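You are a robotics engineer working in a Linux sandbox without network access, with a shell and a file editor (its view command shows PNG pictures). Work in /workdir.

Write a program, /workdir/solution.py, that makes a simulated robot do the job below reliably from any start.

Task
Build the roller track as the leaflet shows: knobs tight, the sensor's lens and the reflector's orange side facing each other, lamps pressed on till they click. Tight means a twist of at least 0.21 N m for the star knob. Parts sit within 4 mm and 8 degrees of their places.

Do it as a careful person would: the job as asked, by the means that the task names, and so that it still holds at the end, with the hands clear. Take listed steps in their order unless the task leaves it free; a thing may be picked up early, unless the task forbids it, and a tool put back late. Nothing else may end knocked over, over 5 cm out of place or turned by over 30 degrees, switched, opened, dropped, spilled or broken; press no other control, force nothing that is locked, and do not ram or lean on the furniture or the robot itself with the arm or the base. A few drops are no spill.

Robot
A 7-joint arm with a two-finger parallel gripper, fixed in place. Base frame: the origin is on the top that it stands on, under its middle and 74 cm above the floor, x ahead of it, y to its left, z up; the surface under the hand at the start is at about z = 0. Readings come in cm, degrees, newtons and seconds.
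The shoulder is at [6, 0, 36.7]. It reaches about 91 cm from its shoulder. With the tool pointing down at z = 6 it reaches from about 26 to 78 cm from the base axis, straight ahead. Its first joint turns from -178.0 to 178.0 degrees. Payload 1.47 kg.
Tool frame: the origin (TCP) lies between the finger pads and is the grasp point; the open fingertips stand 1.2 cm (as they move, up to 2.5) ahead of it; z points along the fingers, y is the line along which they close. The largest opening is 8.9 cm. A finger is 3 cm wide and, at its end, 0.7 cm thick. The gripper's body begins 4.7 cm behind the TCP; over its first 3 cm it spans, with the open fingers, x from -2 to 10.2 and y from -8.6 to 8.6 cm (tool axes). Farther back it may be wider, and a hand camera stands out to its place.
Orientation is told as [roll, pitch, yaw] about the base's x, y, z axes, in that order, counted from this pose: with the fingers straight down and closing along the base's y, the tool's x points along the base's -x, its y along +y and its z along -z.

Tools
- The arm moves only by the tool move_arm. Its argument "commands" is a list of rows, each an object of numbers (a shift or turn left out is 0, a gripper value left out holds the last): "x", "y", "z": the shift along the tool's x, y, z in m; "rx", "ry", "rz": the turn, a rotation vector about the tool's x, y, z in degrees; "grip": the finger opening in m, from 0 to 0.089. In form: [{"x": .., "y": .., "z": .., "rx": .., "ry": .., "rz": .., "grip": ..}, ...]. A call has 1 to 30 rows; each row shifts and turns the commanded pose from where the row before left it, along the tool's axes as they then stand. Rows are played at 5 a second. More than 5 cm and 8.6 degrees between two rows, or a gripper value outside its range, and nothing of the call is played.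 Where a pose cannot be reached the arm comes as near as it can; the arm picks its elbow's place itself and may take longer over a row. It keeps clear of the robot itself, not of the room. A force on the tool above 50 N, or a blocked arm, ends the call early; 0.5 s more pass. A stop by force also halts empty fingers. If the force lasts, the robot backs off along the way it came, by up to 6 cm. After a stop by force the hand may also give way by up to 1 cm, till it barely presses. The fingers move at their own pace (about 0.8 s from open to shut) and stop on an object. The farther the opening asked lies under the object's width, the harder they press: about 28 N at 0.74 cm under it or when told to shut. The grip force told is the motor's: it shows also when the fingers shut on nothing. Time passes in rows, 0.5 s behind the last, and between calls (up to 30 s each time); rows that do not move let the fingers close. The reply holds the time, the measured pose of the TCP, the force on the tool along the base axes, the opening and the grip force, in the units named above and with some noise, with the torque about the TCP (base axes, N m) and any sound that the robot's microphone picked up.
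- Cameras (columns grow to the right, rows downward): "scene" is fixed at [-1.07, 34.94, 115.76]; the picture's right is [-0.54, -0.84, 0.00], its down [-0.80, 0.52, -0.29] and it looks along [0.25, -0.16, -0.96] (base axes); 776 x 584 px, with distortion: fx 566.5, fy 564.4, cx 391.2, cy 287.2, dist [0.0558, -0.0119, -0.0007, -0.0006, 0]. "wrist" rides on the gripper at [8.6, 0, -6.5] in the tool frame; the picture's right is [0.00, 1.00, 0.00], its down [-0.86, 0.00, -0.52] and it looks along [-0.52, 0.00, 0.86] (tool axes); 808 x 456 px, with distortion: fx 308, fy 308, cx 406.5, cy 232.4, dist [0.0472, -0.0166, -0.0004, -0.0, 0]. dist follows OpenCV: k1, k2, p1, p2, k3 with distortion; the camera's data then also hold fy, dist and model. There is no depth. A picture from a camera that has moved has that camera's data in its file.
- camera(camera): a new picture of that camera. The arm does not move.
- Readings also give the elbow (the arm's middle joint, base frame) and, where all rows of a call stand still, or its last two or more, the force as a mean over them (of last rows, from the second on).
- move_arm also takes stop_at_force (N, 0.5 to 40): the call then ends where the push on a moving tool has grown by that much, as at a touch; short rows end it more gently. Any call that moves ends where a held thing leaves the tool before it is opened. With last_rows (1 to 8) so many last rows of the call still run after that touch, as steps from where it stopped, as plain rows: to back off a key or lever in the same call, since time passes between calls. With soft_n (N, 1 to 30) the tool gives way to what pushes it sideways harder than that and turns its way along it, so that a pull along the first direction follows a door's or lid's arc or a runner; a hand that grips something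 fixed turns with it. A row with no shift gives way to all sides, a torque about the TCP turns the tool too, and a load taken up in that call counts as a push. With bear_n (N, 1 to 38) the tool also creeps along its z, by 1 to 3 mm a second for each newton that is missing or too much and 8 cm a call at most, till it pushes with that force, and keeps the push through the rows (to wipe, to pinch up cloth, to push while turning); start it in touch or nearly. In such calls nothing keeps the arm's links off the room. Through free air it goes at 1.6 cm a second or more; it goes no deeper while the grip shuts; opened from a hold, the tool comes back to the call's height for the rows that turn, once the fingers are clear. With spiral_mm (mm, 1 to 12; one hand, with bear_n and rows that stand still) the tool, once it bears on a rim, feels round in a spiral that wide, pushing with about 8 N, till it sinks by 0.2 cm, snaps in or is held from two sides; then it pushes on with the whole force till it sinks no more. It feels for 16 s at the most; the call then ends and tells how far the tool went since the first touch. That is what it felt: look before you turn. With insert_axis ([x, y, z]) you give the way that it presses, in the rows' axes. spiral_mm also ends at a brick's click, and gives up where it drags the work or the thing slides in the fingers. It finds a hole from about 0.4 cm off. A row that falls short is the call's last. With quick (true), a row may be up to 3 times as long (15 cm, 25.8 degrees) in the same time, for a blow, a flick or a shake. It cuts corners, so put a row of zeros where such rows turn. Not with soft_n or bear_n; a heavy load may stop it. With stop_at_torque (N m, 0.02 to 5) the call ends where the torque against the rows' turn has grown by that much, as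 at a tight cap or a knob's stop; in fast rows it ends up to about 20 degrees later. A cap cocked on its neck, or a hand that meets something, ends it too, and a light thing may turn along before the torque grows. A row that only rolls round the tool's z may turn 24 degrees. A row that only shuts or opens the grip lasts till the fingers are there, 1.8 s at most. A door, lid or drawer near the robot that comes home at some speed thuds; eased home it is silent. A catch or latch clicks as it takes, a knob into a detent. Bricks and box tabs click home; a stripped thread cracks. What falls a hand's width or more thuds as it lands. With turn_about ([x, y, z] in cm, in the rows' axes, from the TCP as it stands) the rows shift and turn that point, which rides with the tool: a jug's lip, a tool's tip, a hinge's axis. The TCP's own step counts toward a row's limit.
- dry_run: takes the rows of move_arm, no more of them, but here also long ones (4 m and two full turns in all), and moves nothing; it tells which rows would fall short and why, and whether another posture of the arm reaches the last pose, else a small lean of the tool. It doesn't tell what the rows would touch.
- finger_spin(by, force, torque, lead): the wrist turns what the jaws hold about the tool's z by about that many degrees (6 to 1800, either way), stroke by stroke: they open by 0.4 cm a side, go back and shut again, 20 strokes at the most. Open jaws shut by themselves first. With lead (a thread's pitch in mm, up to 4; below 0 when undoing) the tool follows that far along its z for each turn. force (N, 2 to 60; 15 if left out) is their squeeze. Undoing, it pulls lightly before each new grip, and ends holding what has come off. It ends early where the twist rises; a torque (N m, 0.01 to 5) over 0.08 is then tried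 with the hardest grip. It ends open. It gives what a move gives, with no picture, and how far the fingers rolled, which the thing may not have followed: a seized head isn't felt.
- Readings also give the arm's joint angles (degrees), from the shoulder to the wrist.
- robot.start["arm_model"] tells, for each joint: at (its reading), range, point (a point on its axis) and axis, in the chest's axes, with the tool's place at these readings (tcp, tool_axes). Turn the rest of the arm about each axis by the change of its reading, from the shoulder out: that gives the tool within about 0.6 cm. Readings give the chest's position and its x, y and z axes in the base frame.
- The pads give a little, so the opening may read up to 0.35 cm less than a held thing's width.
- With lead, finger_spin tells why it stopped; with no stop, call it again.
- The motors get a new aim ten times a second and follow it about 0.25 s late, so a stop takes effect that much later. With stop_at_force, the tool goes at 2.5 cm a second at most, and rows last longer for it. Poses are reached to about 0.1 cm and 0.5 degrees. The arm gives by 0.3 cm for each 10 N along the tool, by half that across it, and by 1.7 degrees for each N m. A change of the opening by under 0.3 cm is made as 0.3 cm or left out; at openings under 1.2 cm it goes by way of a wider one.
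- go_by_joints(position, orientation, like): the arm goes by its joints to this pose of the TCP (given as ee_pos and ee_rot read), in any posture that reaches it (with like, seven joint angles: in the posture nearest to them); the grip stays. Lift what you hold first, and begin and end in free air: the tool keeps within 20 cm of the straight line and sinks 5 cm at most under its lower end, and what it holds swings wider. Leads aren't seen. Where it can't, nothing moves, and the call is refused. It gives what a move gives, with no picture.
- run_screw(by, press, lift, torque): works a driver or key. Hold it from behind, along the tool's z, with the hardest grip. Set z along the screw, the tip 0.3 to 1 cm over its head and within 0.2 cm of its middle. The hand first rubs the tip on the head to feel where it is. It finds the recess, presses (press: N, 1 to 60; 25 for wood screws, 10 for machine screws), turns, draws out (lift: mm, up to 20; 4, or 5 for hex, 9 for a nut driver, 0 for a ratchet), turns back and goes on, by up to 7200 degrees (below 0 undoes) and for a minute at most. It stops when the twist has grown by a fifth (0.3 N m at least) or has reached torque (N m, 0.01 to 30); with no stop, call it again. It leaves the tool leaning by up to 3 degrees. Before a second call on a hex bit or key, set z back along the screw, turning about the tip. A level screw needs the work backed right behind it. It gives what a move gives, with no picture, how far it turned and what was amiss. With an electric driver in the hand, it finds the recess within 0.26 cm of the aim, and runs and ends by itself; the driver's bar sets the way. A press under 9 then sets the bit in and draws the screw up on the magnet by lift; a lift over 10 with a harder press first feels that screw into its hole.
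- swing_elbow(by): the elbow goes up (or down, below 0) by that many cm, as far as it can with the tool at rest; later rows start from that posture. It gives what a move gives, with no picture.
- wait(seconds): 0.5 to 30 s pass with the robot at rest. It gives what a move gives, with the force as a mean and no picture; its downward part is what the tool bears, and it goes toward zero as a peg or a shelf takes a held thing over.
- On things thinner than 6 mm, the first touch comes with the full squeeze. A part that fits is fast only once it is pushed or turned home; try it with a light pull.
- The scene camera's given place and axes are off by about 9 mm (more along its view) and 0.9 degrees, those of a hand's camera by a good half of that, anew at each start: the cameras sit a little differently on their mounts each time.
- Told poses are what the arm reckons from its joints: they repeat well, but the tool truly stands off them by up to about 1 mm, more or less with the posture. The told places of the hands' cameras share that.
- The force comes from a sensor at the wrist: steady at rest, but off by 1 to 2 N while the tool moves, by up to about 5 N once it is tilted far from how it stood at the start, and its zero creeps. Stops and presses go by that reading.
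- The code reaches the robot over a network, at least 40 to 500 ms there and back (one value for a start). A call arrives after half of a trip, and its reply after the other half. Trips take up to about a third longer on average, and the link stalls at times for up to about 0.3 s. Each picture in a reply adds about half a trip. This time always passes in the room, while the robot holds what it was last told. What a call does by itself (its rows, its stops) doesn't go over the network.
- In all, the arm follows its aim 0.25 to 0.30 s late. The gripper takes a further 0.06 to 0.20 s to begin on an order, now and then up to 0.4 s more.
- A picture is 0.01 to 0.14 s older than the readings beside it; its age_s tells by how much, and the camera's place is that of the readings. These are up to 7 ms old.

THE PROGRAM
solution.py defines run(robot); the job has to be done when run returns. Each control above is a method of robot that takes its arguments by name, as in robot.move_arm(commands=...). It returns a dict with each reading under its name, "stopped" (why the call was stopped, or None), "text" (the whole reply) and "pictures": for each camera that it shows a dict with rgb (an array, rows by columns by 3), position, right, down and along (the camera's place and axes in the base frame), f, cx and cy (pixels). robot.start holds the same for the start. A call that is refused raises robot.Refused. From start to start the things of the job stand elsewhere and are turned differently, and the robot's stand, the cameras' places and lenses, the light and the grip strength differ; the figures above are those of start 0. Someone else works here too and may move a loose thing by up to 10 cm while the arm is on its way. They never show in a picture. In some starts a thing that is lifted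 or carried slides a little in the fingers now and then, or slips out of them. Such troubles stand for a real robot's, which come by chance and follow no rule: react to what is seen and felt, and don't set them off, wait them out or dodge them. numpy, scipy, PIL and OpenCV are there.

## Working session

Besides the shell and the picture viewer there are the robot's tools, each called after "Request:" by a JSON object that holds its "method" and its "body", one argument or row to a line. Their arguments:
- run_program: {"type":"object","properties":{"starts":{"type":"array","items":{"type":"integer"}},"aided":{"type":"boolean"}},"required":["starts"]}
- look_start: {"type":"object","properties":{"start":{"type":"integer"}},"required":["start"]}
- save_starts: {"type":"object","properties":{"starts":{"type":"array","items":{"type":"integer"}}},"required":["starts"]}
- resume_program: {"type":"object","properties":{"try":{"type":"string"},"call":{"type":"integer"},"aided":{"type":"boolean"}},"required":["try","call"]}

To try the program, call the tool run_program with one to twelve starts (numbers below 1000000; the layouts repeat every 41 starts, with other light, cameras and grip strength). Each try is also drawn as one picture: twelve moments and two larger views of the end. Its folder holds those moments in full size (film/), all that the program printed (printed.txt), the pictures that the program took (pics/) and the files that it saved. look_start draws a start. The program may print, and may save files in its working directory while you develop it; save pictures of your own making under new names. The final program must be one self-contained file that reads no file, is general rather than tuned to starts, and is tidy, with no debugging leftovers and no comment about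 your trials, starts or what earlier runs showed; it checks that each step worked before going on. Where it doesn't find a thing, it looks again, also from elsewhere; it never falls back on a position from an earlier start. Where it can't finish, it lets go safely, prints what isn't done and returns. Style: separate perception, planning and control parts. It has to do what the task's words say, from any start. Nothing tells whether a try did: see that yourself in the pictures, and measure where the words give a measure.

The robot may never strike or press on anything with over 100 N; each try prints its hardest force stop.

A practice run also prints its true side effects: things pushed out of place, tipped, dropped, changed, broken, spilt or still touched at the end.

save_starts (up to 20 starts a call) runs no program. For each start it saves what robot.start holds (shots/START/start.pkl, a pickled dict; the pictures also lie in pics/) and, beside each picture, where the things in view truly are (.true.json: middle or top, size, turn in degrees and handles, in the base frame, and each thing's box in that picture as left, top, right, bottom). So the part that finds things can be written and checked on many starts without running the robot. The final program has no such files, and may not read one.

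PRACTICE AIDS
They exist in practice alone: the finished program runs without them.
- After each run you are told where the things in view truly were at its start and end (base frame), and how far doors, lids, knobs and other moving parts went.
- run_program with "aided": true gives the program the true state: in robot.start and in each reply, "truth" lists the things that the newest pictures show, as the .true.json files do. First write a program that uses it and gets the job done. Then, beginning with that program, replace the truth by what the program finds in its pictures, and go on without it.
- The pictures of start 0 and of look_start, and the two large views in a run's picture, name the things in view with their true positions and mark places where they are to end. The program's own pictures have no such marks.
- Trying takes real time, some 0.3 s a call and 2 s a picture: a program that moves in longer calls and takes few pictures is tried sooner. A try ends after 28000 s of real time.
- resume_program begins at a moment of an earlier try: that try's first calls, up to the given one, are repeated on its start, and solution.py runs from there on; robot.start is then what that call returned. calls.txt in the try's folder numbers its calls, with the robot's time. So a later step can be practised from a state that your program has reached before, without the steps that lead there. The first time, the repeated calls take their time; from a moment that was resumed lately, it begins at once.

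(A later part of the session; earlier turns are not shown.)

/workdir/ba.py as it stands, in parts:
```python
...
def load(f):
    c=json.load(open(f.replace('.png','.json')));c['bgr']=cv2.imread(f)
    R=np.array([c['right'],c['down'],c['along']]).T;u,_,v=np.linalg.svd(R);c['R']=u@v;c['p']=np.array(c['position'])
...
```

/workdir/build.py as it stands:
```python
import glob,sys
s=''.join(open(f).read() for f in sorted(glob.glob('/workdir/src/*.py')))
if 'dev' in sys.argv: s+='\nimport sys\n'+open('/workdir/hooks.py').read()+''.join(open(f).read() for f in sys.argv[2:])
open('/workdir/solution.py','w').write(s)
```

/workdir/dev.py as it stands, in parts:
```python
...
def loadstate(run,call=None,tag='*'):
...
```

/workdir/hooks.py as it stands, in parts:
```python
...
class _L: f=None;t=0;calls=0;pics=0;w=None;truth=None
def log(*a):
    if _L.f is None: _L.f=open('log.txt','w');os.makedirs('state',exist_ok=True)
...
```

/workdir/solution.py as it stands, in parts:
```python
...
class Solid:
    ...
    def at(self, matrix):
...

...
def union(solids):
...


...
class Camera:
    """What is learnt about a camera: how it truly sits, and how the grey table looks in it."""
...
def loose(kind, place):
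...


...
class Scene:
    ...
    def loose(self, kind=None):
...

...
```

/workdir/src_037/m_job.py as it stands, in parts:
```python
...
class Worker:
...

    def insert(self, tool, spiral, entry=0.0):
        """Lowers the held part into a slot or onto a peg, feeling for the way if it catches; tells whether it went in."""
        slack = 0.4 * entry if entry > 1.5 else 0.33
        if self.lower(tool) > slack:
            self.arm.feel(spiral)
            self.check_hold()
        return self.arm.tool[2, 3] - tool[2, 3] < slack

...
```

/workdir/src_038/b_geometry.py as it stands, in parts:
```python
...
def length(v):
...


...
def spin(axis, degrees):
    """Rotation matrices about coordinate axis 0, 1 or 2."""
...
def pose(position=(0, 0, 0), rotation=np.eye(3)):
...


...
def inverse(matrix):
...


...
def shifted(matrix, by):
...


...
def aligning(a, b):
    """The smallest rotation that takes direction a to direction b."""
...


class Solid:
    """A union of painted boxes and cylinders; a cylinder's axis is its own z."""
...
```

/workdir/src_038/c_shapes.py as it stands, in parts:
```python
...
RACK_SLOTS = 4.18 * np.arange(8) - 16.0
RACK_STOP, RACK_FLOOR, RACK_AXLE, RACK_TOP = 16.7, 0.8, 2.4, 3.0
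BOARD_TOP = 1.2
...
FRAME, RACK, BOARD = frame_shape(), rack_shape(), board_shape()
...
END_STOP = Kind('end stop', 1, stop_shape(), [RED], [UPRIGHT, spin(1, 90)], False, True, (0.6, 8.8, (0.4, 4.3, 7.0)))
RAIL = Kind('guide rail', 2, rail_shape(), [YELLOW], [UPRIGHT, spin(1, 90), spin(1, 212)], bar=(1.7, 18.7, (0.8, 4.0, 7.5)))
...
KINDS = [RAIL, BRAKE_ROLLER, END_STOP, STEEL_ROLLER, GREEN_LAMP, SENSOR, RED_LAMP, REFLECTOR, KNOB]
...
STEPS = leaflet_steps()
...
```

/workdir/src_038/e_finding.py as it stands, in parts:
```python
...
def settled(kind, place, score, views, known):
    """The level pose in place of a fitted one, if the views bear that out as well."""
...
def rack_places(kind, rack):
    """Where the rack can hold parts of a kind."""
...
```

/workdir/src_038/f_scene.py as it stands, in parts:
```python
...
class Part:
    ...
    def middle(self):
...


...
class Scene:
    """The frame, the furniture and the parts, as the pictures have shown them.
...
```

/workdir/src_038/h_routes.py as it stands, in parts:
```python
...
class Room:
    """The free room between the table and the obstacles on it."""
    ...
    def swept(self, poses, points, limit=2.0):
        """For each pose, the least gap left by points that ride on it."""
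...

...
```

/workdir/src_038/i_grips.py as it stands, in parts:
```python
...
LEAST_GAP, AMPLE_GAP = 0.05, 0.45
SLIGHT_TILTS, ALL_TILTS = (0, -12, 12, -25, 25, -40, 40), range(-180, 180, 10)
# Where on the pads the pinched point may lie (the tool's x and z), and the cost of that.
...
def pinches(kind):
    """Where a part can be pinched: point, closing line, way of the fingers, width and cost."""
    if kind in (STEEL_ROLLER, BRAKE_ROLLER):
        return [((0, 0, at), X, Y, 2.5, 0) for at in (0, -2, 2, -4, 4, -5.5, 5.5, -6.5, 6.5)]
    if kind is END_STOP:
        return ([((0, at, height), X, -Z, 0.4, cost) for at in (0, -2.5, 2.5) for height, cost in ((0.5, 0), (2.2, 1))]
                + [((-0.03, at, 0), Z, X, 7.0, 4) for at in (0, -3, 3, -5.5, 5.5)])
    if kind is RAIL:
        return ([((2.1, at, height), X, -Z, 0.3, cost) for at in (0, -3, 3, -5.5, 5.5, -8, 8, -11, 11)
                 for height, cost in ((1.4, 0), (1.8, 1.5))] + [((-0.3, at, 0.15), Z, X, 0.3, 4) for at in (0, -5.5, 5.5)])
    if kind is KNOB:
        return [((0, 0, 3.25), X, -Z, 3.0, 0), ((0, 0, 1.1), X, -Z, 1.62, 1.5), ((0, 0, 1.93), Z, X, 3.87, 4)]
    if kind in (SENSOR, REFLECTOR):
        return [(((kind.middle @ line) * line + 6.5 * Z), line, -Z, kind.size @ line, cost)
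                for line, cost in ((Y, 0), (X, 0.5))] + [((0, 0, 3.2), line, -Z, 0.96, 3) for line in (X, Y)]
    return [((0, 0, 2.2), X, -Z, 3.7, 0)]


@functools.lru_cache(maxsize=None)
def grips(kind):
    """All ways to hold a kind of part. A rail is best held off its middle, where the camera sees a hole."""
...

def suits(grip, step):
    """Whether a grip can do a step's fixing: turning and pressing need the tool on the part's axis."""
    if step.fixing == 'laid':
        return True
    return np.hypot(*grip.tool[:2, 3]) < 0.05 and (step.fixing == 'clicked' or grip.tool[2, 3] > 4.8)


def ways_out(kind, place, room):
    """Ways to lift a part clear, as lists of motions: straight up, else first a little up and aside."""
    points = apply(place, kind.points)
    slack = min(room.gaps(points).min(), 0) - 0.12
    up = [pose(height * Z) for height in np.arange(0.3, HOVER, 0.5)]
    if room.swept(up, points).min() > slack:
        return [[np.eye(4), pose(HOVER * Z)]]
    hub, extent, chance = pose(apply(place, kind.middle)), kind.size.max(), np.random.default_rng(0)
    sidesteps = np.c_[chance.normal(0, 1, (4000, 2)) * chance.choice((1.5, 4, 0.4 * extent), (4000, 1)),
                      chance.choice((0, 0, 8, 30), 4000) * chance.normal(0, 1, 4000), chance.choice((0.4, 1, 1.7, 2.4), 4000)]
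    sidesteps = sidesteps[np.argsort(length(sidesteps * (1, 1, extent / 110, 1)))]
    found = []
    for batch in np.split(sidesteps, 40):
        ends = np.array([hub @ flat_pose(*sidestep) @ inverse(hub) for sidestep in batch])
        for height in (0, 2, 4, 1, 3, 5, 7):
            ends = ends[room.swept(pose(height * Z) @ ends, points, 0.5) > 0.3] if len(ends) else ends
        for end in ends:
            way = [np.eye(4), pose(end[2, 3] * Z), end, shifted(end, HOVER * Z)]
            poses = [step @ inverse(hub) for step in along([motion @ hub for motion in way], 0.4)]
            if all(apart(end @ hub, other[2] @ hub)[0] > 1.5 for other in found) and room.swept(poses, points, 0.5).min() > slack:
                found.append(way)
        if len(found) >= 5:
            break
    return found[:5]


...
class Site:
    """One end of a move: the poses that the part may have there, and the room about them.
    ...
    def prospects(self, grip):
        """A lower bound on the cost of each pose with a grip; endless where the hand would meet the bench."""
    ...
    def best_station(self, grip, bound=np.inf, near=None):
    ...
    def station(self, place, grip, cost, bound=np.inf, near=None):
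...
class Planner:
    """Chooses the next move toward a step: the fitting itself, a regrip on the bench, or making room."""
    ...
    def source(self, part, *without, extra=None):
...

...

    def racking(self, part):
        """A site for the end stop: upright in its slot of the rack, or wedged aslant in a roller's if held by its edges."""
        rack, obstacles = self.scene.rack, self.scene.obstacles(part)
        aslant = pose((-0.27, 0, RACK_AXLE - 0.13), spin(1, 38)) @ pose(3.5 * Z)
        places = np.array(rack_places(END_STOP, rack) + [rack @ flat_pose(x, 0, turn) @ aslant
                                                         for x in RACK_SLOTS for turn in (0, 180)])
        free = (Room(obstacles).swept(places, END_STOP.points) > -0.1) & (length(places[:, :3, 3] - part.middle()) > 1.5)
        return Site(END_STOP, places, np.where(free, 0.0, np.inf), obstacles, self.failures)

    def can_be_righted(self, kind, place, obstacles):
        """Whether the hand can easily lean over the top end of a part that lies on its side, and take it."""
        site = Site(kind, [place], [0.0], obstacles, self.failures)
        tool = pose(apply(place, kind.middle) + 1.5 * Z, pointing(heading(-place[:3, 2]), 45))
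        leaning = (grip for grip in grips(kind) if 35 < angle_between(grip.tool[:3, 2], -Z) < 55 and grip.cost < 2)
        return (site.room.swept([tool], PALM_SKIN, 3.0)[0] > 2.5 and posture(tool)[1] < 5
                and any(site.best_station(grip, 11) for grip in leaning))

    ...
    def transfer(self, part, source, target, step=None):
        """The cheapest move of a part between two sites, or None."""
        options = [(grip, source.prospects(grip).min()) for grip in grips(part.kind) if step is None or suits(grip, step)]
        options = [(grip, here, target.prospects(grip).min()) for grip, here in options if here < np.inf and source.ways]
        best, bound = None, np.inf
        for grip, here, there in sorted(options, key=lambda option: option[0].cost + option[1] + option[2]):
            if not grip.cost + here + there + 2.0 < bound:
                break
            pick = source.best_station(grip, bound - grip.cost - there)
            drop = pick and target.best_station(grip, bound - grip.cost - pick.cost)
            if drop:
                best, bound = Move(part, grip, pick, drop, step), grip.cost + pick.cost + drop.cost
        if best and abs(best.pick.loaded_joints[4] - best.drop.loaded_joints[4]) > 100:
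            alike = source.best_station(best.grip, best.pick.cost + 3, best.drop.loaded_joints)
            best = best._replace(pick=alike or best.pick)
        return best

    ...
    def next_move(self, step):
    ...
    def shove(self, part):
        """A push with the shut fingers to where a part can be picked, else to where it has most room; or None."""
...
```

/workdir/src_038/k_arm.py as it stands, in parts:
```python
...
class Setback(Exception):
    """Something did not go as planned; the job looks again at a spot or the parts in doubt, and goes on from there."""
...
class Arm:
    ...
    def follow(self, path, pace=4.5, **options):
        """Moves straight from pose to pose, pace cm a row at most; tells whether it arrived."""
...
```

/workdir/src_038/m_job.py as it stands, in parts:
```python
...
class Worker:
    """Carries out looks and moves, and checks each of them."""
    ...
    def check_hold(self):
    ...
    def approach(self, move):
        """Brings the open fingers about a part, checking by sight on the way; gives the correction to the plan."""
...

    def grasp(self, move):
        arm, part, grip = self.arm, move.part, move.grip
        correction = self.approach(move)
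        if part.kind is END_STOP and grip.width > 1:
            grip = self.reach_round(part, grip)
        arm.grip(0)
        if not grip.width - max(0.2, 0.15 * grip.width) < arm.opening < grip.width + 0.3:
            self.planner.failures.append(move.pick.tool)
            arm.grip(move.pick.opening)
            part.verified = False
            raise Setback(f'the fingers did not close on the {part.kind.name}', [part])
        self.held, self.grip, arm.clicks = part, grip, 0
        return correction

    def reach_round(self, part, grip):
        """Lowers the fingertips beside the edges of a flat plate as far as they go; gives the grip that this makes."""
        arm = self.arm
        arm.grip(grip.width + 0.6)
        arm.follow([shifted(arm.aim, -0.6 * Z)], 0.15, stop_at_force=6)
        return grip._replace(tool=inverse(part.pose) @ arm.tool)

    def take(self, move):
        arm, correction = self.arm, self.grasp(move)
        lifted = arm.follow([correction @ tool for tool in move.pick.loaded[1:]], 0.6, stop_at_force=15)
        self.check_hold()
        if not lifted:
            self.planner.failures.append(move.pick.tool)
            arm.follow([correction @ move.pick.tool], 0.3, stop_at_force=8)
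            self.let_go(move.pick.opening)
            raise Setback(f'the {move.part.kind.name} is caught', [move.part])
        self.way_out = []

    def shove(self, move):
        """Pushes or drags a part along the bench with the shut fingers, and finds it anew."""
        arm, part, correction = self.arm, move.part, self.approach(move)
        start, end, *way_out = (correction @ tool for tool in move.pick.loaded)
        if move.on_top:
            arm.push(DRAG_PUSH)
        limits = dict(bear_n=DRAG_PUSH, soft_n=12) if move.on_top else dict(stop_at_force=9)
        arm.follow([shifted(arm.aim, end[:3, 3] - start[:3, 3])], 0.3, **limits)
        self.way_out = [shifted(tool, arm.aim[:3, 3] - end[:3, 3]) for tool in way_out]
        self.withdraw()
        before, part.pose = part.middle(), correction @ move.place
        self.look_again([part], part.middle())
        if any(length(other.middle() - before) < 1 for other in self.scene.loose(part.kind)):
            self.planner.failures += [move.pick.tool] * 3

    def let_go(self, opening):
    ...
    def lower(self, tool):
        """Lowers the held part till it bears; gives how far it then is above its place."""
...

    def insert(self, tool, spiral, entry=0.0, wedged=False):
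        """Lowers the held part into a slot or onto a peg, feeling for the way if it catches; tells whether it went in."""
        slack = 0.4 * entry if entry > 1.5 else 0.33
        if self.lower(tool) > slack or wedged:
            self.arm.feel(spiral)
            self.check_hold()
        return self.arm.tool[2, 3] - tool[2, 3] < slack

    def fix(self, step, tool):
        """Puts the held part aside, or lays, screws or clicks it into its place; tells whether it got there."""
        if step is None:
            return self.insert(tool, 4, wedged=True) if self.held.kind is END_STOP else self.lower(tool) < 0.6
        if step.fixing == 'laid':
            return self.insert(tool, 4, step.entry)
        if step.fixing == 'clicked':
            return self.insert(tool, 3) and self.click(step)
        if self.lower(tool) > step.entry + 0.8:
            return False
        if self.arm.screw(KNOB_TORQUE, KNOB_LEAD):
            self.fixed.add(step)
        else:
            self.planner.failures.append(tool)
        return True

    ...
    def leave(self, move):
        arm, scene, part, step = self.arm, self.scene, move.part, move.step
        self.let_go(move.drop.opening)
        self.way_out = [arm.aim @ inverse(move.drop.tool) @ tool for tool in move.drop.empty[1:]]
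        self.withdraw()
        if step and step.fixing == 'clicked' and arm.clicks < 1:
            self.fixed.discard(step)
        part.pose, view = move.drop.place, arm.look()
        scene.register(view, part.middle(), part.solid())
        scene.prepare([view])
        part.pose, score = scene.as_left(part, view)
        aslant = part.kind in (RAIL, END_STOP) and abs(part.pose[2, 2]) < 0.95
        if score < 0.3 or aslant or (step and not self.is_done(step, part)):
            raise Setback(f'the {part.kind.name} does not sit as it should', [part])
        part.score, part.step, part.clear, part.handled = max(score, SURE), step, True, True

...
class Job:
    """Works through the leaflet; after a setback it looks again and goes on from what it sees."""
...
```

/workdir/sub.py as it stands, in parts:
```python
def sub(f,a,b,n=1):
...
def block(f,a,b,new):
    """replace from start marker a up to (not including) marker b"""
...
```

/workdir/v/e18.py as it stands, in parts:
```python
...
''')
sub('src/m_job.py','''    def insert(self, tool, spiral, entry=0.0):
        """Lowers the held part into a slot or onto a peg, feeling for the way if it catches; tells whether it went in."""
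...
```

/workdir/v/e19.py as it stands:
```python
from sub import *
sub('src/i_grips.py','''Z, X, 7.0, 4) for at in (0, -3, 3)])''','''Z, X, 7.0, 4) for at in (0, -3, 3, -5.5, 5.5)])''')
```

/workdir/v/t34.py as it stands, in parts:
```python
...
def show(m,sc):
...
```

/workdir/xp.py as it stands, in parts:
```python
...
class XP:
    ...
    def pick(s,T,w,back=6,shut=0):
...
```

```bash
cd /workdir; cat > v/e20.py <<'E'
from sub import *
g='src/i_grips.py';j='src/m_job.py'
sub(g,"""SLIGHT_TILTS, ALL_TILTS""","""# The end stop is pinched by its faces, by its long edges, or aslant over one long edge.
BY_FACES, BY_EDGES, ASLANT = 0.4, 7.0, 1.7
SLIGHT_TILTS, ALL_TILTS""")
sub(g,"""        return ([((0, at, height), X, -Z, 0.4, cost) for at in (0, -2.5, 2.5) for height, cost in ((0.5, 0), (2.2, 1))]
                + [((-0.03, at, 0), Z, X, 7.0, 4) for at in (0, -3, 3, -5.5, 5.5)])
""","""        return ([((0, at, height), X, -Z, BY_FACES, cost) for at in (0, -2.5, 2.5) for height, cost in ((0.5, 0), (2.2, 1))]
                + [((-0.03, at, 0), Z, X, BY_EDGES, 4) for at in (0, -3, 3, -5.5, 5.5)]
                + [((0, at, 2.4), spin(1, 38) @ X, spin(1, 38) @ -Z, ASLANT, 3) for at in (0, -2.5, 2.5)])
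""")
sub(g,'''@functools.lru_cache(maxsize=None)
def hand_corners''','''def settled(grip):
    """The grip on a part that has been lifted: a plate that was pinched aslant has then turned flat against the pads."""
    if grip.width != ASLANT:
        return grip
    hub, line = pose(grip.point), grip.tool[:3, 1]
    turn = pose(rotation=aligning(line, np.sign(line[0]) * X))
    return grip._replace(tool=hub @ turn @ inverse(hub) @ grip.tool, width=BY_FACES)


@functools.lru_cache(maxsize=None)
def hand_corners''')
block(g,'    def racking(self, part):','    def can_be_righted','''    def racking(self, part):
        """A site for the end stop: upright in its slot, or flat on a wall of the rack, where a finger gets under its edge."""
        rack, obstacles = self.scene.rack, self.scene.obstacles(part)
        ledges = [rack @ pose((x, y, RACK_TOP + 0.2), spin(2, 90) @ spin(1, 90)) for x in (-9, -4, 1, 6) for y in (-8.55, 8.55)]
        places, costs = np.array(rack_places(END_STOP, rack) + ledges), [0.0]
        for ledge in ledges:
            site = Site(END_STOP, [ledge], [0.0], obstacles, self.failures, patience=2)
            stations = filter(None, (site.best_station(grip) for grip in grips(END_STOP) if grip.width == ASLANT))
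            costs.append(min((station.cost for station in itertools.islice(stations, 3)), default=np.inf))
        free = (Room(obstacles).swept(places, END_STOP.points) > -0.1) & (length(places[:, :3, 3] - part.middle()) > 1.5)
        return Site(END_STOP, places, np.where(free, costs, np.inf), obstacles, self.failures)

''')
sub(g,"""        options = [(grip, source.prospects(grip).min()) for grip in grips(part.kind) if step is None or suits(grip, step)]
        options = [(grip, here, target.prospects(grip).min()) for grip, here in options if here < np.inf and source.ways]
""","""        options = [(grip, source.prospects(grip).min()) for grip in grips(part.kind) if suits(grip, part, step)]
        options = [(grip, here, target.prospects(settled(grip)).min()) for grip, here in options if here < np.inf and source.ways]
""")
sub(g,"drop = pick and target.best_station(grip, bound","drop = pick and target.best_station(settled(grip), bound")
sub(g,'''def suits(grip, step):
    """Whether a grip can do a step's fixing: turning and pressing need the tool on the part's axis."""
    if step.fixing == 'laid':
        return True
''','''def suits(grip, part, step):
    """Whether a grip serves: only a lying plate is pinched aslant; turning and pressing need the tool on the part's axis."""
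    if step is None or step.fixing == 'laid':
        return grip.width != ASLANT or abs(part.pose[2, 2]) < 0.7
''')
block(j,'    def grasp(self, move):','    def shove(self, move):','''    def grasp(self, move):
        arm, part, grip = self.arm, move.part, settled(move.grip)
        correction = self.approach(move)
        if grip.width == BY_EDGES:
            grip = self.reach_round(correction @ move.pick.place, grip)
        arm.grip(0)
        if not grip.width - max(0.2, 0.15 * grip.width) < arm.opening < move.grip.width + 0.3:
            self.planner.failures.append(move.pick.tool)
            arm.grip(move.pick.opening)
            part.verified = False
            raise Setback(f'the fingers did not close on the {part.kind.name}', [part])
        self.held, self.grip, arm.clicks = part, grip, 0
        return correction

    def reach_round(self, place, grip):
        """Lowers the fingertips beside the edges of a flat plate as far as they go; gives the grip that this makes."""
        arm = self.arm
        arm.grip(grip.width + 0.6)
        arm.follow([shifted(arm.aim, -0.8 * Z)], 0.15, stop_at_force=6)
        return grip._replace(tool=inverse(place) @ arm.tool)

    def take(self, move):
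        """Grasps and lifts a part. Fingers that shut on a lying plate bear down, so the force changes more as they rise."""
        arm, correction = self.arm, self.grasp(move)
        limit = 28 if move.grip.width in (BY_EDGES, ASLANT) else 15
        lifted = arm.follow([correction @ tool for tool in move.pick.loaded[1:]], 0.6, stop_at_force=limit)
        self.check_hold()
        if not lifted:
            self.planner.failures.append(move.pick.tool)
            arm.follow([correction @ move.pick.tool], 0.3, stop_at_force=8)
            self.let_go(move.pick.opening)
            raise Setback(f'the {move.part.kind.name} is caught', [move.part])
        self.way_out = []

''')
sub(j,"def insert(self, tool, spiral, entry=0.0, wedged=False):","def insert(self, tool, spiral, entry=0.0):")
sub(j,"> slack or wedged:","> slack:")
sub(j,"""            return self.insert(tool, 4, wedged=True) if self.held.kind is END_STOP else self.lower(tool) < 0.6""",
"""            return self.insert(tool, 4, 2.2) if self.grip.width == BY_FACES else self.lower(tool) < 0.6""")
sub(j,"aslant = part.kind in (RAIL, END_STOP) and abs(part.pose[2, 2]) < 0.95","aslant = part.kind is RAIL and abs(part.pose[2, 2]) < 0.95")
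E
PYTHONPATH=. python3 v/e20.py; grep -n "suits(" src/*.py
cat > v/t41.py <<'E'
from dev import *
from t34 import show
print([ (w,sum(g.width==w for g in grips(END_STOP))) for w in (BY_FACES,BY_EDGES,ASLANT)])
print({k.name:sorted({g.width for g in grips(k)}) for k in KINDS})
for run,c in (('038_start123',423),('038_start123',498),('038_start128',502),('038_start128',542),('038_start127',347),('038_start125',316),('038_start125',340),('038_start135',365),('038_start131',247)):
    d,sc=loadstate(run,c,'advance');pl=Planner(sc);t=time.time()
    print(run,c,end=' ');m=pl.next_move(STEPS[8]);show(m,sc);print('   cpu',time.time()-t,m and not isinstance(m,Shove) and m.grip.width)
    if m and not isinstance(m,Shove) and not m.step:
        m.part.pose=m.drop.place;m=pl.next_move(STEPS[8]);print('   then',end=' ');show(m,sc);print(m and m.pick.opening,m and m.pick.empty_joints.round())
E
PYTHONPATH=v ./py v/t41.py; cat py; grep -n "class Camera" -A22 src/d_vision.py
```

```text
src/i_grips.py:89:def suits(grip, part, step):
src/i_grips.py:312:        options = [(grip, source.prospects(grip).min()) for grip in grips(part.kind) if suits(grip, part, step)]
#!/bin/bash
cd /workdir; PYTHONPATH=$PYTHONPATH:/workdir OMP_NUM_THREADS=1 OPENBLAS_NUM_THREADS=1 exec python3 "$@"
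26:class Camera:
27-    """What is learnt about a camera: how it truly sits, and how the grey table looks in it."""
28-
29-    def __init__(self):
30-        self.mount = np.eye(4)
31-        self.grey = None
32-        self.calibrated = False
33-
34-    def balance(self, pictures):
35-        pixels = np.concatenate([cv2.blur(rgb, (5, 5))[::4, ::4].reshape(-1, 3) for rgb in pictures]) + 1.0
36-        pixels = pixels[pixels.mean(1) > 0.6 * np.median(pixels)]
37-        tint = np.log(pixels / pixels.mean(1, keepdims=True))
38-        centre = np.zeros(3)
39-        for reach in (0.25, 0.12, 0.06, 0.04):
40-            close = length(tint - centre) < reach
41-            centre = np.median(tint[close], axis=0)
42-        self.grey = np.median(pixels[close], axis=0)
43-
44-
45-class View:
46-    """One picture, with the pose that it was taken from."""
47-
48-    def __init__(self, picture, camera, tool=None, opening=None):Traceback (most recent call last):
  File "/workdir/v/t41.py", line 1, in <module>
    from dev import *
  File "/workdir/dev.py", line 4, in <module>
    exec(compile(open(_f).read(),_f,'exec'),globals())
    ~~~~^^^^^^^^^^^^^^^^^^^^^^^^^^^^^^^^^^^^^^^^^^^^^^
  File "/workdir/src/a_head.py", line 13, in <module>
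    import cv2
ModuleNotFoundError: No module named 'cv2'
```

```bash
cd /workdir; echo "PP=$PYTHONPATH"; ./py v/t41.py
```

```text
[(0.4, 650), (7.0, 556), (1.7, 66)]
{'guide rail': [0.3], 'brake roller': [2.5], 'end stop': [0.4, 1.7, 7.0], 'steel roller': [2.5], 'green lamp': [3.7], 'sensor': [0.96, np.float64(1.96), np.float64(2.26)], 'red lamp': [3.7], 'reflector': [0.96, np.float64(1.18), np.float64(3.16)], 'star knob': [1.62, 3.0, 3.87]}
038_start123 423 end stop [13.32 44.79  3.2 ] None 0 0 [ 4.3  0.  14. ] 8.8 [57. 65. -2. 48.  2. 68. 60.]
   cpu 2.100005626678467 7.0
   then end stop [  0.   -18.52   6.5 ] end stop 51 0 [ 3.3 13.2  0.6] 2.2 [-10. -28.   1. 167.   1.  41. -10.]
2.45 [ 37.  56.  -8. 102. -70. -47. 119.]
038_start123 498 end stop [  0.   -18.52   6.5 ] end stop 51 0 [ 3.3 13.1  0.6] 2.2 [-10. -28.   1. 167.   1.  41. -10.]
   cpu 0.11945414543151855 1.7
038_start128 502 end stop [ 3.84 27.42  3.2 ] None 1 0 [ 8.2  0.4 13.5] 8.8 [ 48.  30.   1. 110.  -1.  41.  48.]
   cpu 1.9325332641601562 7.0
   then end stop [  0.   -18.52   6.5 ] end stop 56 25 [ 6.8 14.2  1.3] 2.2 [ -7.  -3.  -0. 141.  -3.  67.  -5.]
2.9 [  82.   88.   -2.   22.  -35.  113. -115.]
038_start128 542 end stop [  0.   -18.52   6.5 ] end stop 50 0 [ 4.1 12.7  0.4] 2.2 [  6. -23. -17. 162. -10.  40.  -1.]
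   cpu 0.12311887741088867 1.7
038_start127 347 end stop [ 1.33 27.5   3.19] None 0 0 [ 8.2  2.7 13.2] 8.8 [ -2.  19.  -0. 127.   0.  34.  42.]
   cpu 2.0439975261688232 7.0
   then end stop [  0.   -18.52   6.5 ] end stop 52 0 [ 3.3 13.7  0.2] 2.2 [-72. -17.   1. 158.   0.  39. -26.]
2.45 [  22.   76.   -3.   40.  -18.  111. -115.]
038_start125 316 end stop [ 6.7  26.08  3.2 ] None 24 25 [10.7  1.6 14.1] 8.2 [38. 39. -1. 91. 15. 72. 26.]
   cpu 2.020225763320923 7.0
   then end stop [  0.   -18.52   6.5 ] end stop 52 11 [ 6.5 13.5  0.7] 2.2 [ 37. -29. -55. 154. -30.  60.   7.]
2.9 [  70.   78.   -0.   37.  -31.  108. -117.]
038_start125 340 end stop [ 6.7  26.08  3.2 ] None 3 12 [ 5.4  0.5 13.1] 8.2 [ 41.  29.  -0. 110.  10.  52.  32.]
   cpu 3.5081393718719482 7.0
   then end stop [  0.   -18.52   6.5 ] end stop 52 11 [ 6.5 13.5  0.7] 2.2 [ 37. -29. -55. 154. -30.  60.   7.]
2.9 [  70.   78.   -0.   37.  -31.  108. -117.]
038_start135 365 None
   cpu 8.95369029045105 None
038_start131 247 SHOVE end stop True [-3.    0.01  0.  ] 2.7501168434997294
   cpu 48.171489000320435 False
```

```bash
cd /workdir; cat > probes/resume.py <<'E'

import glob as _g
_START=int(re.findall(r'start(\d+)',os.getcwd())[-1])
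_RUN,_CALL={123:('038',423),128:('038',502),127:('038',347),125:('038',316)}[_START]
def _restore(s,pics):
    KN={k.name:k for k in KINDS}
    d=pickle.load(open(f'/workdir/runs/{_RUN}_start{_START}/state/{_CALL:04d}_advance.pkl','rb'))
    s.arm.camera.mount,s.arm.camera.grey,s.arm.camera.calibrated,s.arm.seat=d['mount'],d['grey'],True,d['seat']
    sc=Scene(d['frame']);sc.furniture=Solid(*d['furniture']);sc.backdrop=Solid(*d['backdrop']);sc.rack=d['rack']
    for a,P,c,st in d['parts']:
        p=Part(KN[a],P,c);p.step=None if st is None else STEPS[st];p.front_known=p.verified=p.clear=True;sc.parts.append(p)
    s.scene,s.planner=sc,Planner(sc);s.fixed={STEPS[i] for i in d['fixed']};_L.t0=_L.t
Worker.get_bearings=_restore
_adv=Job.advance;_N=[0]
def _advance(s,st):
    _N[0]+=1
    if _N[0]>4 or STEPS.index(st)>8: log('CAP');s.surveys=99;return
    return _adv(s,st)
Job.advance=_advance
E
python3 build.py dev probes/resume.py; for x in "123 422" "128 501" "127 346" "125 315"; do set -- $x; sed -n "$2,$(($2+1))p" runs/038_start$1/calls.txt; done
```

```text
422 902.9 s go_by_joints
423 903.1 s camera
501 1150.4 s go_by_joints
502 1150.5 s camera
346 681.4 s go_by_joints
347 681.4 s camera
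315 721.2 s go_by_joints
316 721.4 s camera
```

Request:
{"method": "resume_program", "body": {
  "try": "038_start127",
  "call": 346,
  "aided": true
}}

```text
start 127: the program crashed; ended at 725 s after 20 calls; force stops 0; side effects: none; picture: runs/039_start127/film.png
truly, at the start (base frame, cm): steel roller middle [36.2, 33.4, 1.2], turned 166.0 degrees; steel roller middle [43.1, 20.6, 2.4], turned -45.0 degrees; steel roller middle [49.1, 14.7, 2.4], turned -45.0 degrees; steel roller middle [52.1, 11.7, 2.4], turned -45.0 degrees; steel roller middle [58.1, 5.8, 2.4], turned -45.0 degrees; steel roller middle [73.9, -11.8, 1.2], turned -178.0 degrees; brake roller middle [27.8, 10.8, 1.2], turned 42.0 degrees; brake roller middle [55.1, 8.8, 2.4], turned -45.0 degrees; end stop middle [63.5, 0.5, 4.3], turned -45.0 degrees; guide rail middle [14.7, -38.6, 1.2], turned -44.0 degrees; guide rail middle [8.4, -39.8, 1.2], turned -45.0 degrees; parcel sensor middle [-17.3, -44.8, 4.0], turned 135.0 degrees; reflector middle [24.7, -57.8, 4.0], turned -25.0 degrees; star knob middle [22.4, -17.9, 1.5], turned 116.0 degrees; star knob middle [30.0, -41.1, 1.5], turned 3.0 degrees; star knob middle [20.1, -32.4, 1.5], turned 118.0 degrees
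truly, at the end (base frame, cm): steel roller middle [25.6, -20.3, 5.3], turned 45.0 degrees; steel roller middle [32.2, -13.8, 5.3], turned -135.0 degrees; steel roller middle [35.4, -10.6, 5.3], turned -135.0 degrees; steel roller middle [42.0, -4.0, 5.3], turned -135.0 degrees; steel roller middle [38.7, -7.3, 5.3], turned -135.0 degrees; steel roller middle [28.9, -17.0, 5.3], turned -135.0 degrees; brake roller middle [22.4, -23.5, 5.3], turned 45.0 degrees; brake roller middle [19.2, -26.8, 5.3], turned -135.0 degrees; end stop middle [44.0, -23.6, 3.3], turned -138.0 degrees; guide rail middle [59.0, 30.1, 1.2], turned -45.0 degrees; guide rail middle [8.4, -39.8, 1.2], turned -45.0 degrees; parcel sensor middle [-17.3, -44.8, 4.0], turned 135.0 degrees; reflector middle [24.7, -57.8, 4.0], turned -25.0 degrees; star knob middle [-13.0, -28.8, 1.5], turned 160.0 degrees; star knob middle [-24.1, -35.7, 1.5], turned 135.0 degrees; star knob middle [30.0, -41.1, 1.5], turned 3.0 degrees
Looking again: the end stop is not where it was.
Not done: end stop, far guide rail, near guide rail, star knob 1, star knob 2, star knob 3, star knob 4, reflector, sensor, green lamp, red lamp.
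Traceback (most recent call last):
  File "solution.py", line 2824, in run
    try: _run(Proxy(robot))
         ~~~~^^^^^^^^^^^^^^
  File "solution.py", line 2749, in run
    job.build()
    ~~~~~~~~~^^
  File "solution.py", line 2726, in build
    self.attempt(self.advance, step)
    ~~~~~~~~~~~~^^^^^^^^^^^^^^^^^^^^
  File "solution.py", line 2708, in attempt
    return action(*arguments)
  File "solution.py", line 2782, in f
    t=_time.process_time();r=o(self,*a,**k)
                             ~^^^^^^^^^^^^^
  File "solution.py", line 2700, in recover
    worker.look_again(doubtful, spot)
    ~~~~~~~~~~~~~~~~~^^^^^^^^^^^^^^^^
  File "solution.py", line 2782, in f
    t=_time.process_time();r=o(self,*a,**k)
                             ~^^^^^^^^^^^^^
  File "solution.py", line 2436, in look_again
    elif scene.find_anew(parts, views, spot):
         ~~~~~~~~~~~~~~~^^^^^^^^^^^^^^^^^^^^
  File "solution.py", line 1340, in find_anew
    self.search(views, parts, spot)
    ~~~~~~~~~~~^^^^^^^^^^^^^^^^^^^^
  File "solution.py", line 2782, in f
    t=_time.process_time();r=o(self,*a,**k)
                             ~^^^^^^^^^^^^^
  File "solution.py", line 1326, in search
    for place, score in find_parts(kind, self.missing(kind), plot, views, self.solid(), hints, guesses, merit):
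                        ~~~~~~~~~~^^^^^^^^^^^^^^^^^^^^^^^^^^^^^^^^^^^^^^^^^^^^^^^^^^^^^^^^^^^^^^^^^^^^^^^^^^^^
  File "solution.py", line 1176, in find_parts
    for place, score in attempts():
                        ~~~~~~~~^^
  File "solution.py", line 1174, in attempts
    yield recognise(kind, clue, views, known, guesses)
          ~~~~~~~~~^^^^^^^^^^^^^^^^^^^^^^^^^^^^^^^^^^^
  File "solution.py", line 1056, in recognise
    return settled(kind, place, score, views, known) if score > 0.2 else (place, score)
           ~~~~~~~^^^^^^^^^^^^^^^^^^^^^^^^^^^^^^^^^^
TypeError: settled() takes 1 positional argument but 5 were given
```

```bash
cd /workdir; sed -i 's/settled(grip)/when_lifted(grip)/g; s/settled(move.grip)/when_lifted(move.grip)/g' src/i_grips.py src/m_job.py; grep -n "settled\|when_lifted" src/*.py
cat > v/lint.py <<'E'
import ast,collections,re,glob
s=''.join(open(f).read() for f in sorted(glob.glob('/workdir/src/*.py')));t=ast.parse(s)
names=[]
for n in t.body:
    if isinstance(n,(ast.FunctionDef,ast.ClassDef)): names.append(n.name)
    if isinstance(n,ast.Assign): names+=[x.id for tg in n.targets for x in ast.walk(tg) if isinstance(x,ast.Name)]
    if isinstance(n,(ast.Import,ast.ImportFrom)): names+=[a.asname or a.name for a in n.names]
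print('dups',[k for k,v in collections.Counter(names).items() if v>1])
meth=[m.name for c in t.body if isinstance(c,ast.ClassDef) for m in c.body if isinstance(m,ast.FunctionDef) and not m.name.startswith('__')]
used=collections.Counter([x.id for x in ast.walk(t) if isinstance(x,ast.Name) and isinstance(x.ctx,ast.Load)]+[x.attr for x in ast.walk(t) if isinstance(x,ast.Attribute) and isinstance(x.ctx,ast.Load)])
print('unused',[n for n in names+meth if not used[n]])
print('attrs never read',{x.attr for x in ast.walk(t) if isinstance(x,ast.Attribute) and isinstance(x.ctx,ast.Store) and not used[x.attr]})
for f in ast.walk(t):
    if isinstance(f,ast.FunctionDef):
        st={x.id for x in ast.walk(f) if isinstance(x,ast.Name) and isinstance(x.ctx,ast.Store)}|{a.arg for a in f.args.args}
        ld={x.id for x in ast.walk(f) if isinstance(x,ast.Name) and isinstance(x.ctx,ast.Load)}
        if st-ld-{'_','self'}: print('unused local',f.name,st-ld-{'_','self'})
print('long',[(i+1,len(l)) for i,l in enumerate(s.split('\n')) if len(l)>128],'lines',s.count('\n'))
E
python3 v/lint.py; python3 build.py dev probes/resume.py; cat runs/039_start127/log.txt | cut -c1-200 | head -20
```

```text
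src/e_finding.py:221:def settled(kind, place, score, views, known):
src/e_finding.py:278:    return settled(kind, place, score, views, known) if score > 0.2 else (place, score)
src/e_finding.py:287:    return settled(kind, place, score, views, known) if score > 0.2 else (place, score)
src/i_grips.py:61:def when_lifted(grip):
src/i_grips.py:313:        options = [(grip, here, target.prospects(when_lifted(grip)).min()) for grip, here in options if here < np.inf and source.ways]
src/i_grips.py:319:            drop = pick and target.best_station(when_lifted(grip), bound - grip.cost - pick.cost)
src/m_job.py:176:        arm, part, grip = self.arm, move.part, when_lifted(move.grip)
dups []
unused ['run']
attrs never read set()
long [(976, 138), (1408, 129), (1887, 130), (2085, 134), (2365, 129)] lines 2753
     0 #0    start
     0 #1    ADVANCE end stop
     0 #1     MOVE end stop at [16.8 18.6  0.2] -> [ 1. 27.  3.] lean 0,0 cost 8.2,2.7,13.2 op 8.8,8.8 ways 2
   702 #5      refit approach end stop score 0.0 moved [0.27 0.14] 
   702 #5    SETBACK the end stop is not where it was  [('end stop', array([16.8, 18.6,  0.2]))]
   702 #5     look_again ['end stop'] [16.8  18.56  0.2 ]
   718 #18     frame [0.03 0.01 0.01] [ 0.    0.   -0.01]
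   718 #18     frame [-0.01 -0.01  0.01] [-0.02  0.    0.04]
   718 #18     frame [-0.01  0.    0.01] [ 0.    0.01 -0.  ]
   718 #18     frame [0.01 0.02 0.03] [ 0.01  0.05 -0.01]
   718 #18     frame [-0.01 -0.03  0.03] [-0.01  0.01 -0.01]
   725 #20   Traceback (most recent call last):
  File "solution.py", line 2824, in run
    try: _run(Proxy(robot))
         ~~~~^^^^^^^^^^^^^^
  File "solution.py", line 2749, in run
    job.build()
    ~~~~~~~~~^^
  File "solution.py", line 2726, in build
    self.attempt(self.advance, step)
```

Request:
{"method": "resume_program", "body": {
  "try": "038_start127",
  "call": 346,
  "aided": true
}}

```text
start 127: the program ran to its end; ended at 903 s after 87 calls; force stops 0; side effects: none; picture: runs/040_start127/film.png
truly, at the start (base frame, cm): steel roller middle [36.2, 33.4, 1.2], turned 166.0 degrees; steel roller middle [43.1, 20.6, 2.4], turned -45.0 degrees; steel roller middle [49.1, 14.7, 2.4], turned -45.0 degrees; steel roller middle [52.1, 11.7, 2.4], turned -45.0 degrees; steel roller middle [58.1, 5.8, 2.4], turned -45.0 degrees; steel roller middle [73.9, -11.8, 1.2], turned -178.0 degrees; brake roller middle [27.8, 10.8, 1.2], turned 42.0 degrees; brake roller middle [55.1, 8.8, 2.4], turned -45.0 degrees; end stop middle [63.5, 0.5, 4.3], turned -45.0 degrees; guide rail middle [14.7, -38.6, 1.2], turned -44.0 degrees; guide rail middle [8.4, -39.8, 1.2], turned -45.0 degrees; parcel sensor middle [-17.3, -44.8, 4.0], turned 135.0 degrees; reflector middle [24.7, -57.8, 4.0], turned -25.0 degrees; star knob middle [22.4, -17.9, 1.5], turned 116.0 degrees; star knob middle [30.0, -41.1, 1.5], turned 3.0 degrees; star knob middle [20.1, -32.4, 1.5], turned 118.0 degrees
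truly, at the end (base frame, cm): steel roller middle [25.6, -20.3, 5.3], turned 45.0 degrees; steel roller middle [32.2, -13.8, 5.3], turned -135.0 degrees; steel roller middle [35.4, -10.6, 5.3], turned -135.0 degrees; steel roller middle [42.0, -4.0, 5.3], turned -135.0 degrees; steel roller middle [38.7, -7.3, 5.3], turned -135.0 degrees; steel roller middle [28.9, -17.0, 5.3], turned -135.0 degrees; brake roller middle [22.4, -23.5, 5.3], turned 45.0 degrees; brake roller middle [19.2, -26.8, 5.3], turned -135.0 degrees; end stop middle [49.7, 2.1, 3.0], turned 176.0 degrees; guide rail middle [59.0, 30.1, 1.2], turned -45.0 degrees; guide rail middle [8.4, -39.8, 1.2], turned -45.0 degrees; parcel sensor middle [-17.3, -44.8, 4.0], turned 135.0 degrees; reflector middle [24.7, -57.8, 4.0], turned -25.0 degrees; star knob middle [-13.0, -28.8, 1.5], turned 160.0 degrees; star knob middle [-24.1, -35.7, 1.5], turned 135.0 degrees; star knob middle [30.0, -41.1, 1.5], turned 3.0 degrees
Looking again: the end stop is not where it was.
Not done: end stop, far guide rail, near guide rail, star knob 1, star knob 2, star knob 3, star knob 4, reflector, sensor, green lamp, red lamp.
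```

```bash
cd /workdir; grep -v "  frame " runs/040_start127/log.txt | cut -c1-230
```

```text
     0 #0    start
     0 #1    ADVANCE end stop
     0 #1     MOVE end stop at [16.8 18.6  0.2] -> [ 1. 27.  3.] lean 0,0 cost 8.2,2.7,13.2 op 8.8,8.8 ways 2
   702 #5      refit approach end stop score 0.0 moved [0.23 0.03] 
   702 #5    SETBACK the end stop is not where it was  [('end stop', array([16.8, 18.6,  0.2]))]
   702 #5     look_again ['end stop'] [16.8  18.56  0.2 ]
   717 #18     search 5 views cpu 4.96 [('end stop', [15.3, 5.4, 3.4], -0.06, 0.63)]  []
   717 #18   ADVANCE end stop
   717 #18    MOVE SHOVE top=True end stop at [15.3  5.4  3.4] by [ 2.  -2.2  0. ] lean 10 cost 3.1
   752 #22     refit approach end stop score 0.69 moved [0.07 0.23] err [ 0.01 -0.09  0.12]
   759 #24         move_arm {'bear_n': 5, 'soft_n': 3} [15.19  0.62  7.52] w 0.0 F [-0.2, -0.1, 0.3] None [] [] , 20.8, -13.6] elbow: [18.17, -11.3, 61.4] joints allow a turn about the tool's z of: [210.0, -220.0] chest position: 
   762 #25         move_arm {'bear_n': 5, 'soft_n': 12} [18.69  0.88  5.15] w 0.0 F [-0.2, -0.1, 0.2] None [] []  21.0, -13.0] elbow: [20.6, -13.49, 58.91] joints allow a turn about the tool's z of: [220.0, -220.0] chest position:
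   766 #26    look_again ['end stop'] [18.4   5.25  3.43]
   782 #39     search 5 views cpu 5.72 [('end stop', [15.7, 6.1, 0.2], 0.0, 0.77)]  []
   782 #39   ADVANCE end stop
   782 #39    MOVE SHOVE top=True end stop at [15.7  6.1  0.2] by [8.1 5.9 0. ] lean 18 cost 3.6
   819 #44     refit approach end stop score 0.8 moved [0.05 0.67] err [ 0.02 -0.02  0.03]
   826 #46         move_arm {'bear_n': 5, 'soft_n': 3} [15.95 10.64  3.11] w 0.0 F [0.1, -0.1, 4.9] None [] [] , -50.6] elbow: [27.5, -8.88, 55.2] joints allow a turn about the tool's z of: [270.0, -150.0] chest position: [0.0, 0.
   832 #47         move_arm {'bear_n': 5, 'soft_n': 12} [17.44 19.46  3.12] w 0.0 F [-1.5, -0.7, 6.4] None [] [] , -45.0] elbow: [30.41, -7.1, 52.1] joints allow a turn about the tool's z of: [250.0, -150.0] chest position: [0.0, 
   834 #48         move_arm {'bear_n': 5, 'soft_n': 12} [17.65 20.82  3.12] w 0.0 F [-3.5, -2.0, 7.7] None [] [] , -44.1] elbow: [30.91, -6.8, 51.5] joints allow a turn about the tool's z of: [250.0, -150.0] chest position: [0.0, 
   839 #49    look_again ['end stop'] [17.25 15.98  0.28]
   858 #66     search 5 views cpu 0.9 [('end stop', [17.5, 16.3, 0.2], 0.0, 0.75)]  []
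   858 #66   ADVANCE end stop
   858 #66    MOVE end stop at [17.5 16.3  0.2] -> [ 1. 27.  3.] lean 0,0 cost 9.4,3.7,13.2 op 8.8,8.8 ways 4
   869 #70     refit approach end stop score 0.69 moved [0.1  0.49] err [-0.11 -0.03  0.02]
   876 #73         move_arm {'stop_at_force': 6} [17.42 22.52  1.69] w 7.57 F [-0.7, 0.0, 0.8] stopped in row 6: the force on the tool changed by as much as was asked; the commanded pos [] [] 
   878 #74     grasped w 6.99
   886 #77     held score 0.31 shift [0.04 0.01 0.  ] turn [-0.    0.24 -0.2 ] err [-0.07  0.09  0.23]
   888 #79     held score 0.34 shift [0.   0.01 0.  ] turn [-0.    0.12 -0.11] err [-0.07  0.08  0.18]
   891 #81     held score 0.47 shift [0.19 0.01 0.  ] turn [-0.02 -1.44 -0.24] err [ 0.02 -0.1   0.35]
   894 #83         move_arm {'stop_at_force': 7} [ 7.45 27.54  4.67] w 6.99 F [-0.4, -0.2, -0.3] stopped in row 9: the force on the tool changed by as much as was asked; the commanded pos [] [] 
   894 #83     lowered, above 0.04
   900 #86     refit as_left end stop score 0.72 moved [0.11 1.15] err [-0.08 -0.1   0.21]
   900 #86   CAP
   902 #87   END frame [ 29.3  -16.62  -0.  ] -44.97
```

View /workdir/runs/040_start127/film.png

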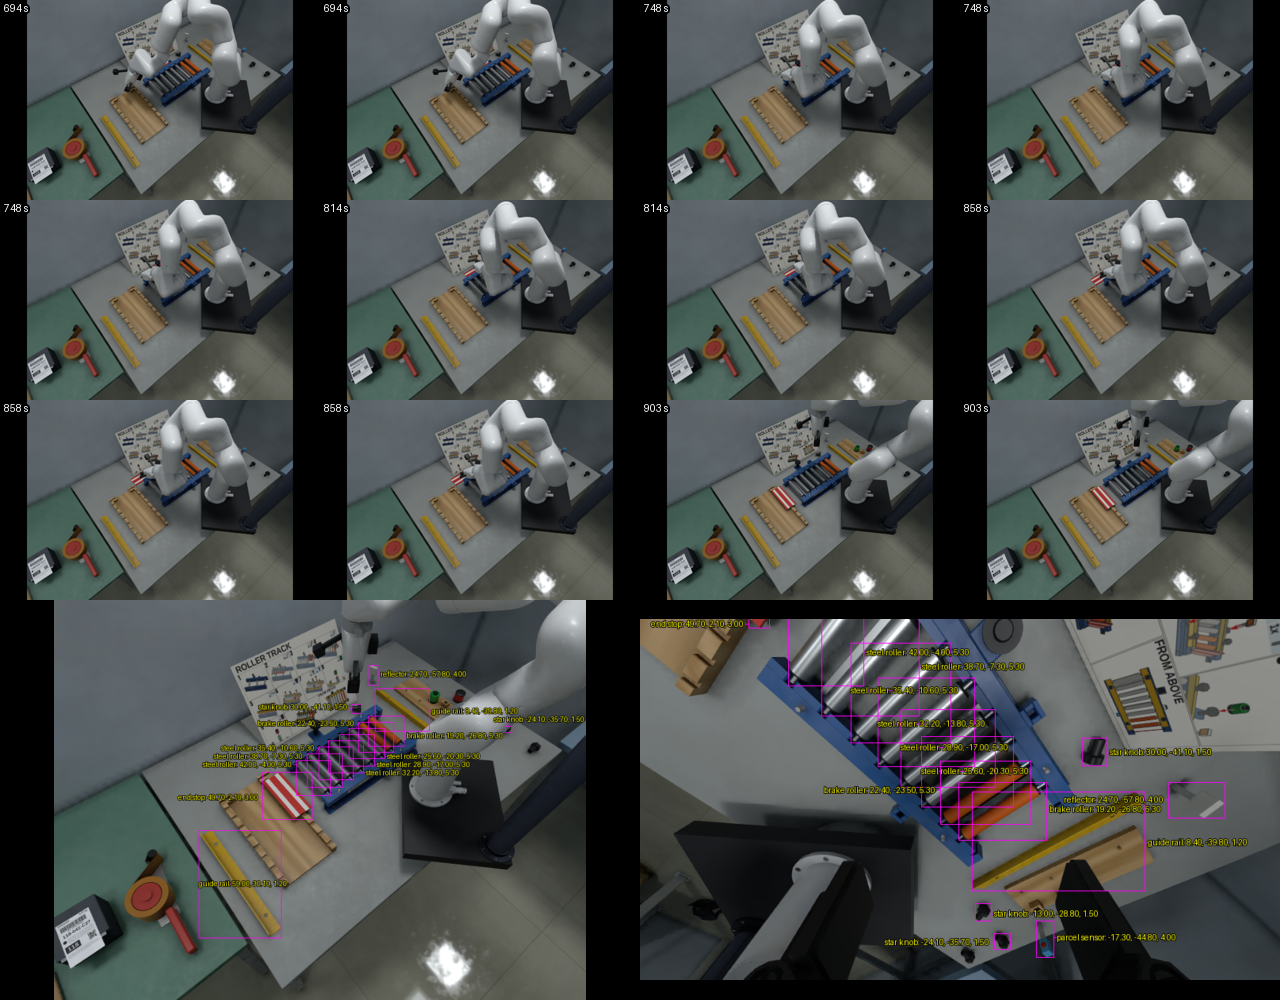

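```bash
cd /workdir; sed -i 's/RACK_STOP, RACK_FLOOR, RACK_AXLE, RACK_TOP = 16.7, 0.8, 2.4, 3.0/RACK_STOP, RACK_FLOOR, RACK_AXLE, RACK_TOP = 16.7, 0.8, 2.4, 2.8/' src/c_shapes.py
python3 - <<'E'
s=open('/workdir/probes/resume.py').read()
s=s.replace("_N[0]>4","_N[0]>5").replace("    s.scene,s.planner=sc","""    sc.furniture=union([sc.backdrop,RACK.at(sc.rack),sc.furniture[np.arange(len(sc.furniture.half))>=len(sc.backdrop.half)+len(RACK.half)]])
    e=pickle.load(open('/workdir/runs/040_start127/state/0018_advance.pkl','rb'));sc.loose(END_STOP)[0].pose=next(p[1] for p in e['parts'] if p[0]=='end stop')
    s.scene,s.planner=sc""")
open('/workdir/probes/resume.py','w').write(s)
E
python3 build.py dev probes/resume.py; mkdir -p /tmp/x_start127; cd /tmp/x_start127; cat > t.py <<'E'
exec(open('/workdir/solution.py').read())
class A: pass
w=A();w.arm=A();w.arm.camera=Camera();_restore(w,None);print(len(w.scene.furniture.half),w.scene.loose(END_STOP)[0].middle())
E
python3 t.py; uptime
```

```text
96 [ 43.96782594 -23.63468724   3.42903171]
 15:46:43 up 19:37,  0 users,  load average: 0.06, 0.21, 0.29
```

Request:
{"method": "resume_program", "body": {
  "try": "038_start127",
  "call": 346,
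  "aided": true
}}

```text
start 127: the program ran to its end; ended at 1003 s after 118 calls; force stops 0; side effects: none; picture: runs/041_start127/film.png
truly, at the start (base frame, cm): steel roller middle [36.2, 33.4, 1.2], turned 166.0 degrees; steel roller middle [43.1, 20.6, 2.4], turned -45.0 degrees; steel roller middle [49.1, 14.7, 2.4], turned -45.0 degrees; steel roller middle [52.1, 11.7, 2.4], turned -45.0 degrees; steel roller middle [58.1, 5.8, 2.4], turned -45.0 degrees; steel roller middle [73.9, -11.8, 1.2], turned -178.0 degrees; brake roller middle [27.8, 10.8, 1.2], turned 42.0 degrees; brake roller middle [55.1, 8.8, 2.4], turned -45.0 degrees; end stop middle [63.5, 0.5, 4.3], turned -45.0 degrees; guide rail middle [14.7, -38.6, 1.2], turned -44.0 degrees; guide rail middle [8.4, -39.8, 1.2], turned -45.0 degrees; parcel sensor middle [-17.3, -44.8, 4.0], turned 135.0 degrees; reflector middle [24.7, -57.8, 4.0], turned -25.0 degrees; star knob middle [22.4, -17.9, 1.5], turned 116.0 degrees; star knob middle [30.0, -41.1, 1.5], turned 3.0 degrees; star knob middle [20.1, -32.4, 1.5], turned 118.0 degrees
truly, at the end (base frame, cm): steel roller middle [25.6, -20.3, 5.3], turned 45.0 degrees; steel roller middle [32.2, -13.8, 5.3], turned -135.0 degrees; steel roller middle [35.4, -10.6, 5.3], turned -135.0 degrees; steel roller middle [42.0, -4.0, 5.3], turned -135.0 degrees; steel roller middle [38.7, -7.3, 5.3], turned -135.0 degrees; steel roller middle [28.9, -17.0, 5.3], turned -135.0 degrees; brake roller middle [22.4, -23.5, 5.3], turned 45.0 degrees; brake roller middle [19.2, -26.8, 5.3], turned -135.0 degrees; end stop middle [47.7, -1.2, 0.2], turned -134.0 degrees; guide rail middle [59.0, 30.1, 1.2], turned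 -45.0 degrees; guide rail middle [8.4, -39.8, 1.2], turned -45.0 degrees; parcel sensor middle [-17.3, -44.8, 4.0], turned 135.0 degrees; reflector middle [24.7, -57.8, 4.0], turned -25.0 degrees; star knob middle [-13.0, -28.8, 1.5], turned 160.0 degrees; star knob middle [-24.1, -35.7, 1.5], turned 135.0 degrees; star knob middle [30.0, -41.1, 1.5], turned 3.0 degrees
Looking again: the end stop is caught.
Not done: end stop, far guide rail, near guide rail, star knob 1, star knob 2, star knob 3, star knob 4, reflector, sensor, green lamp, red lamp.
```

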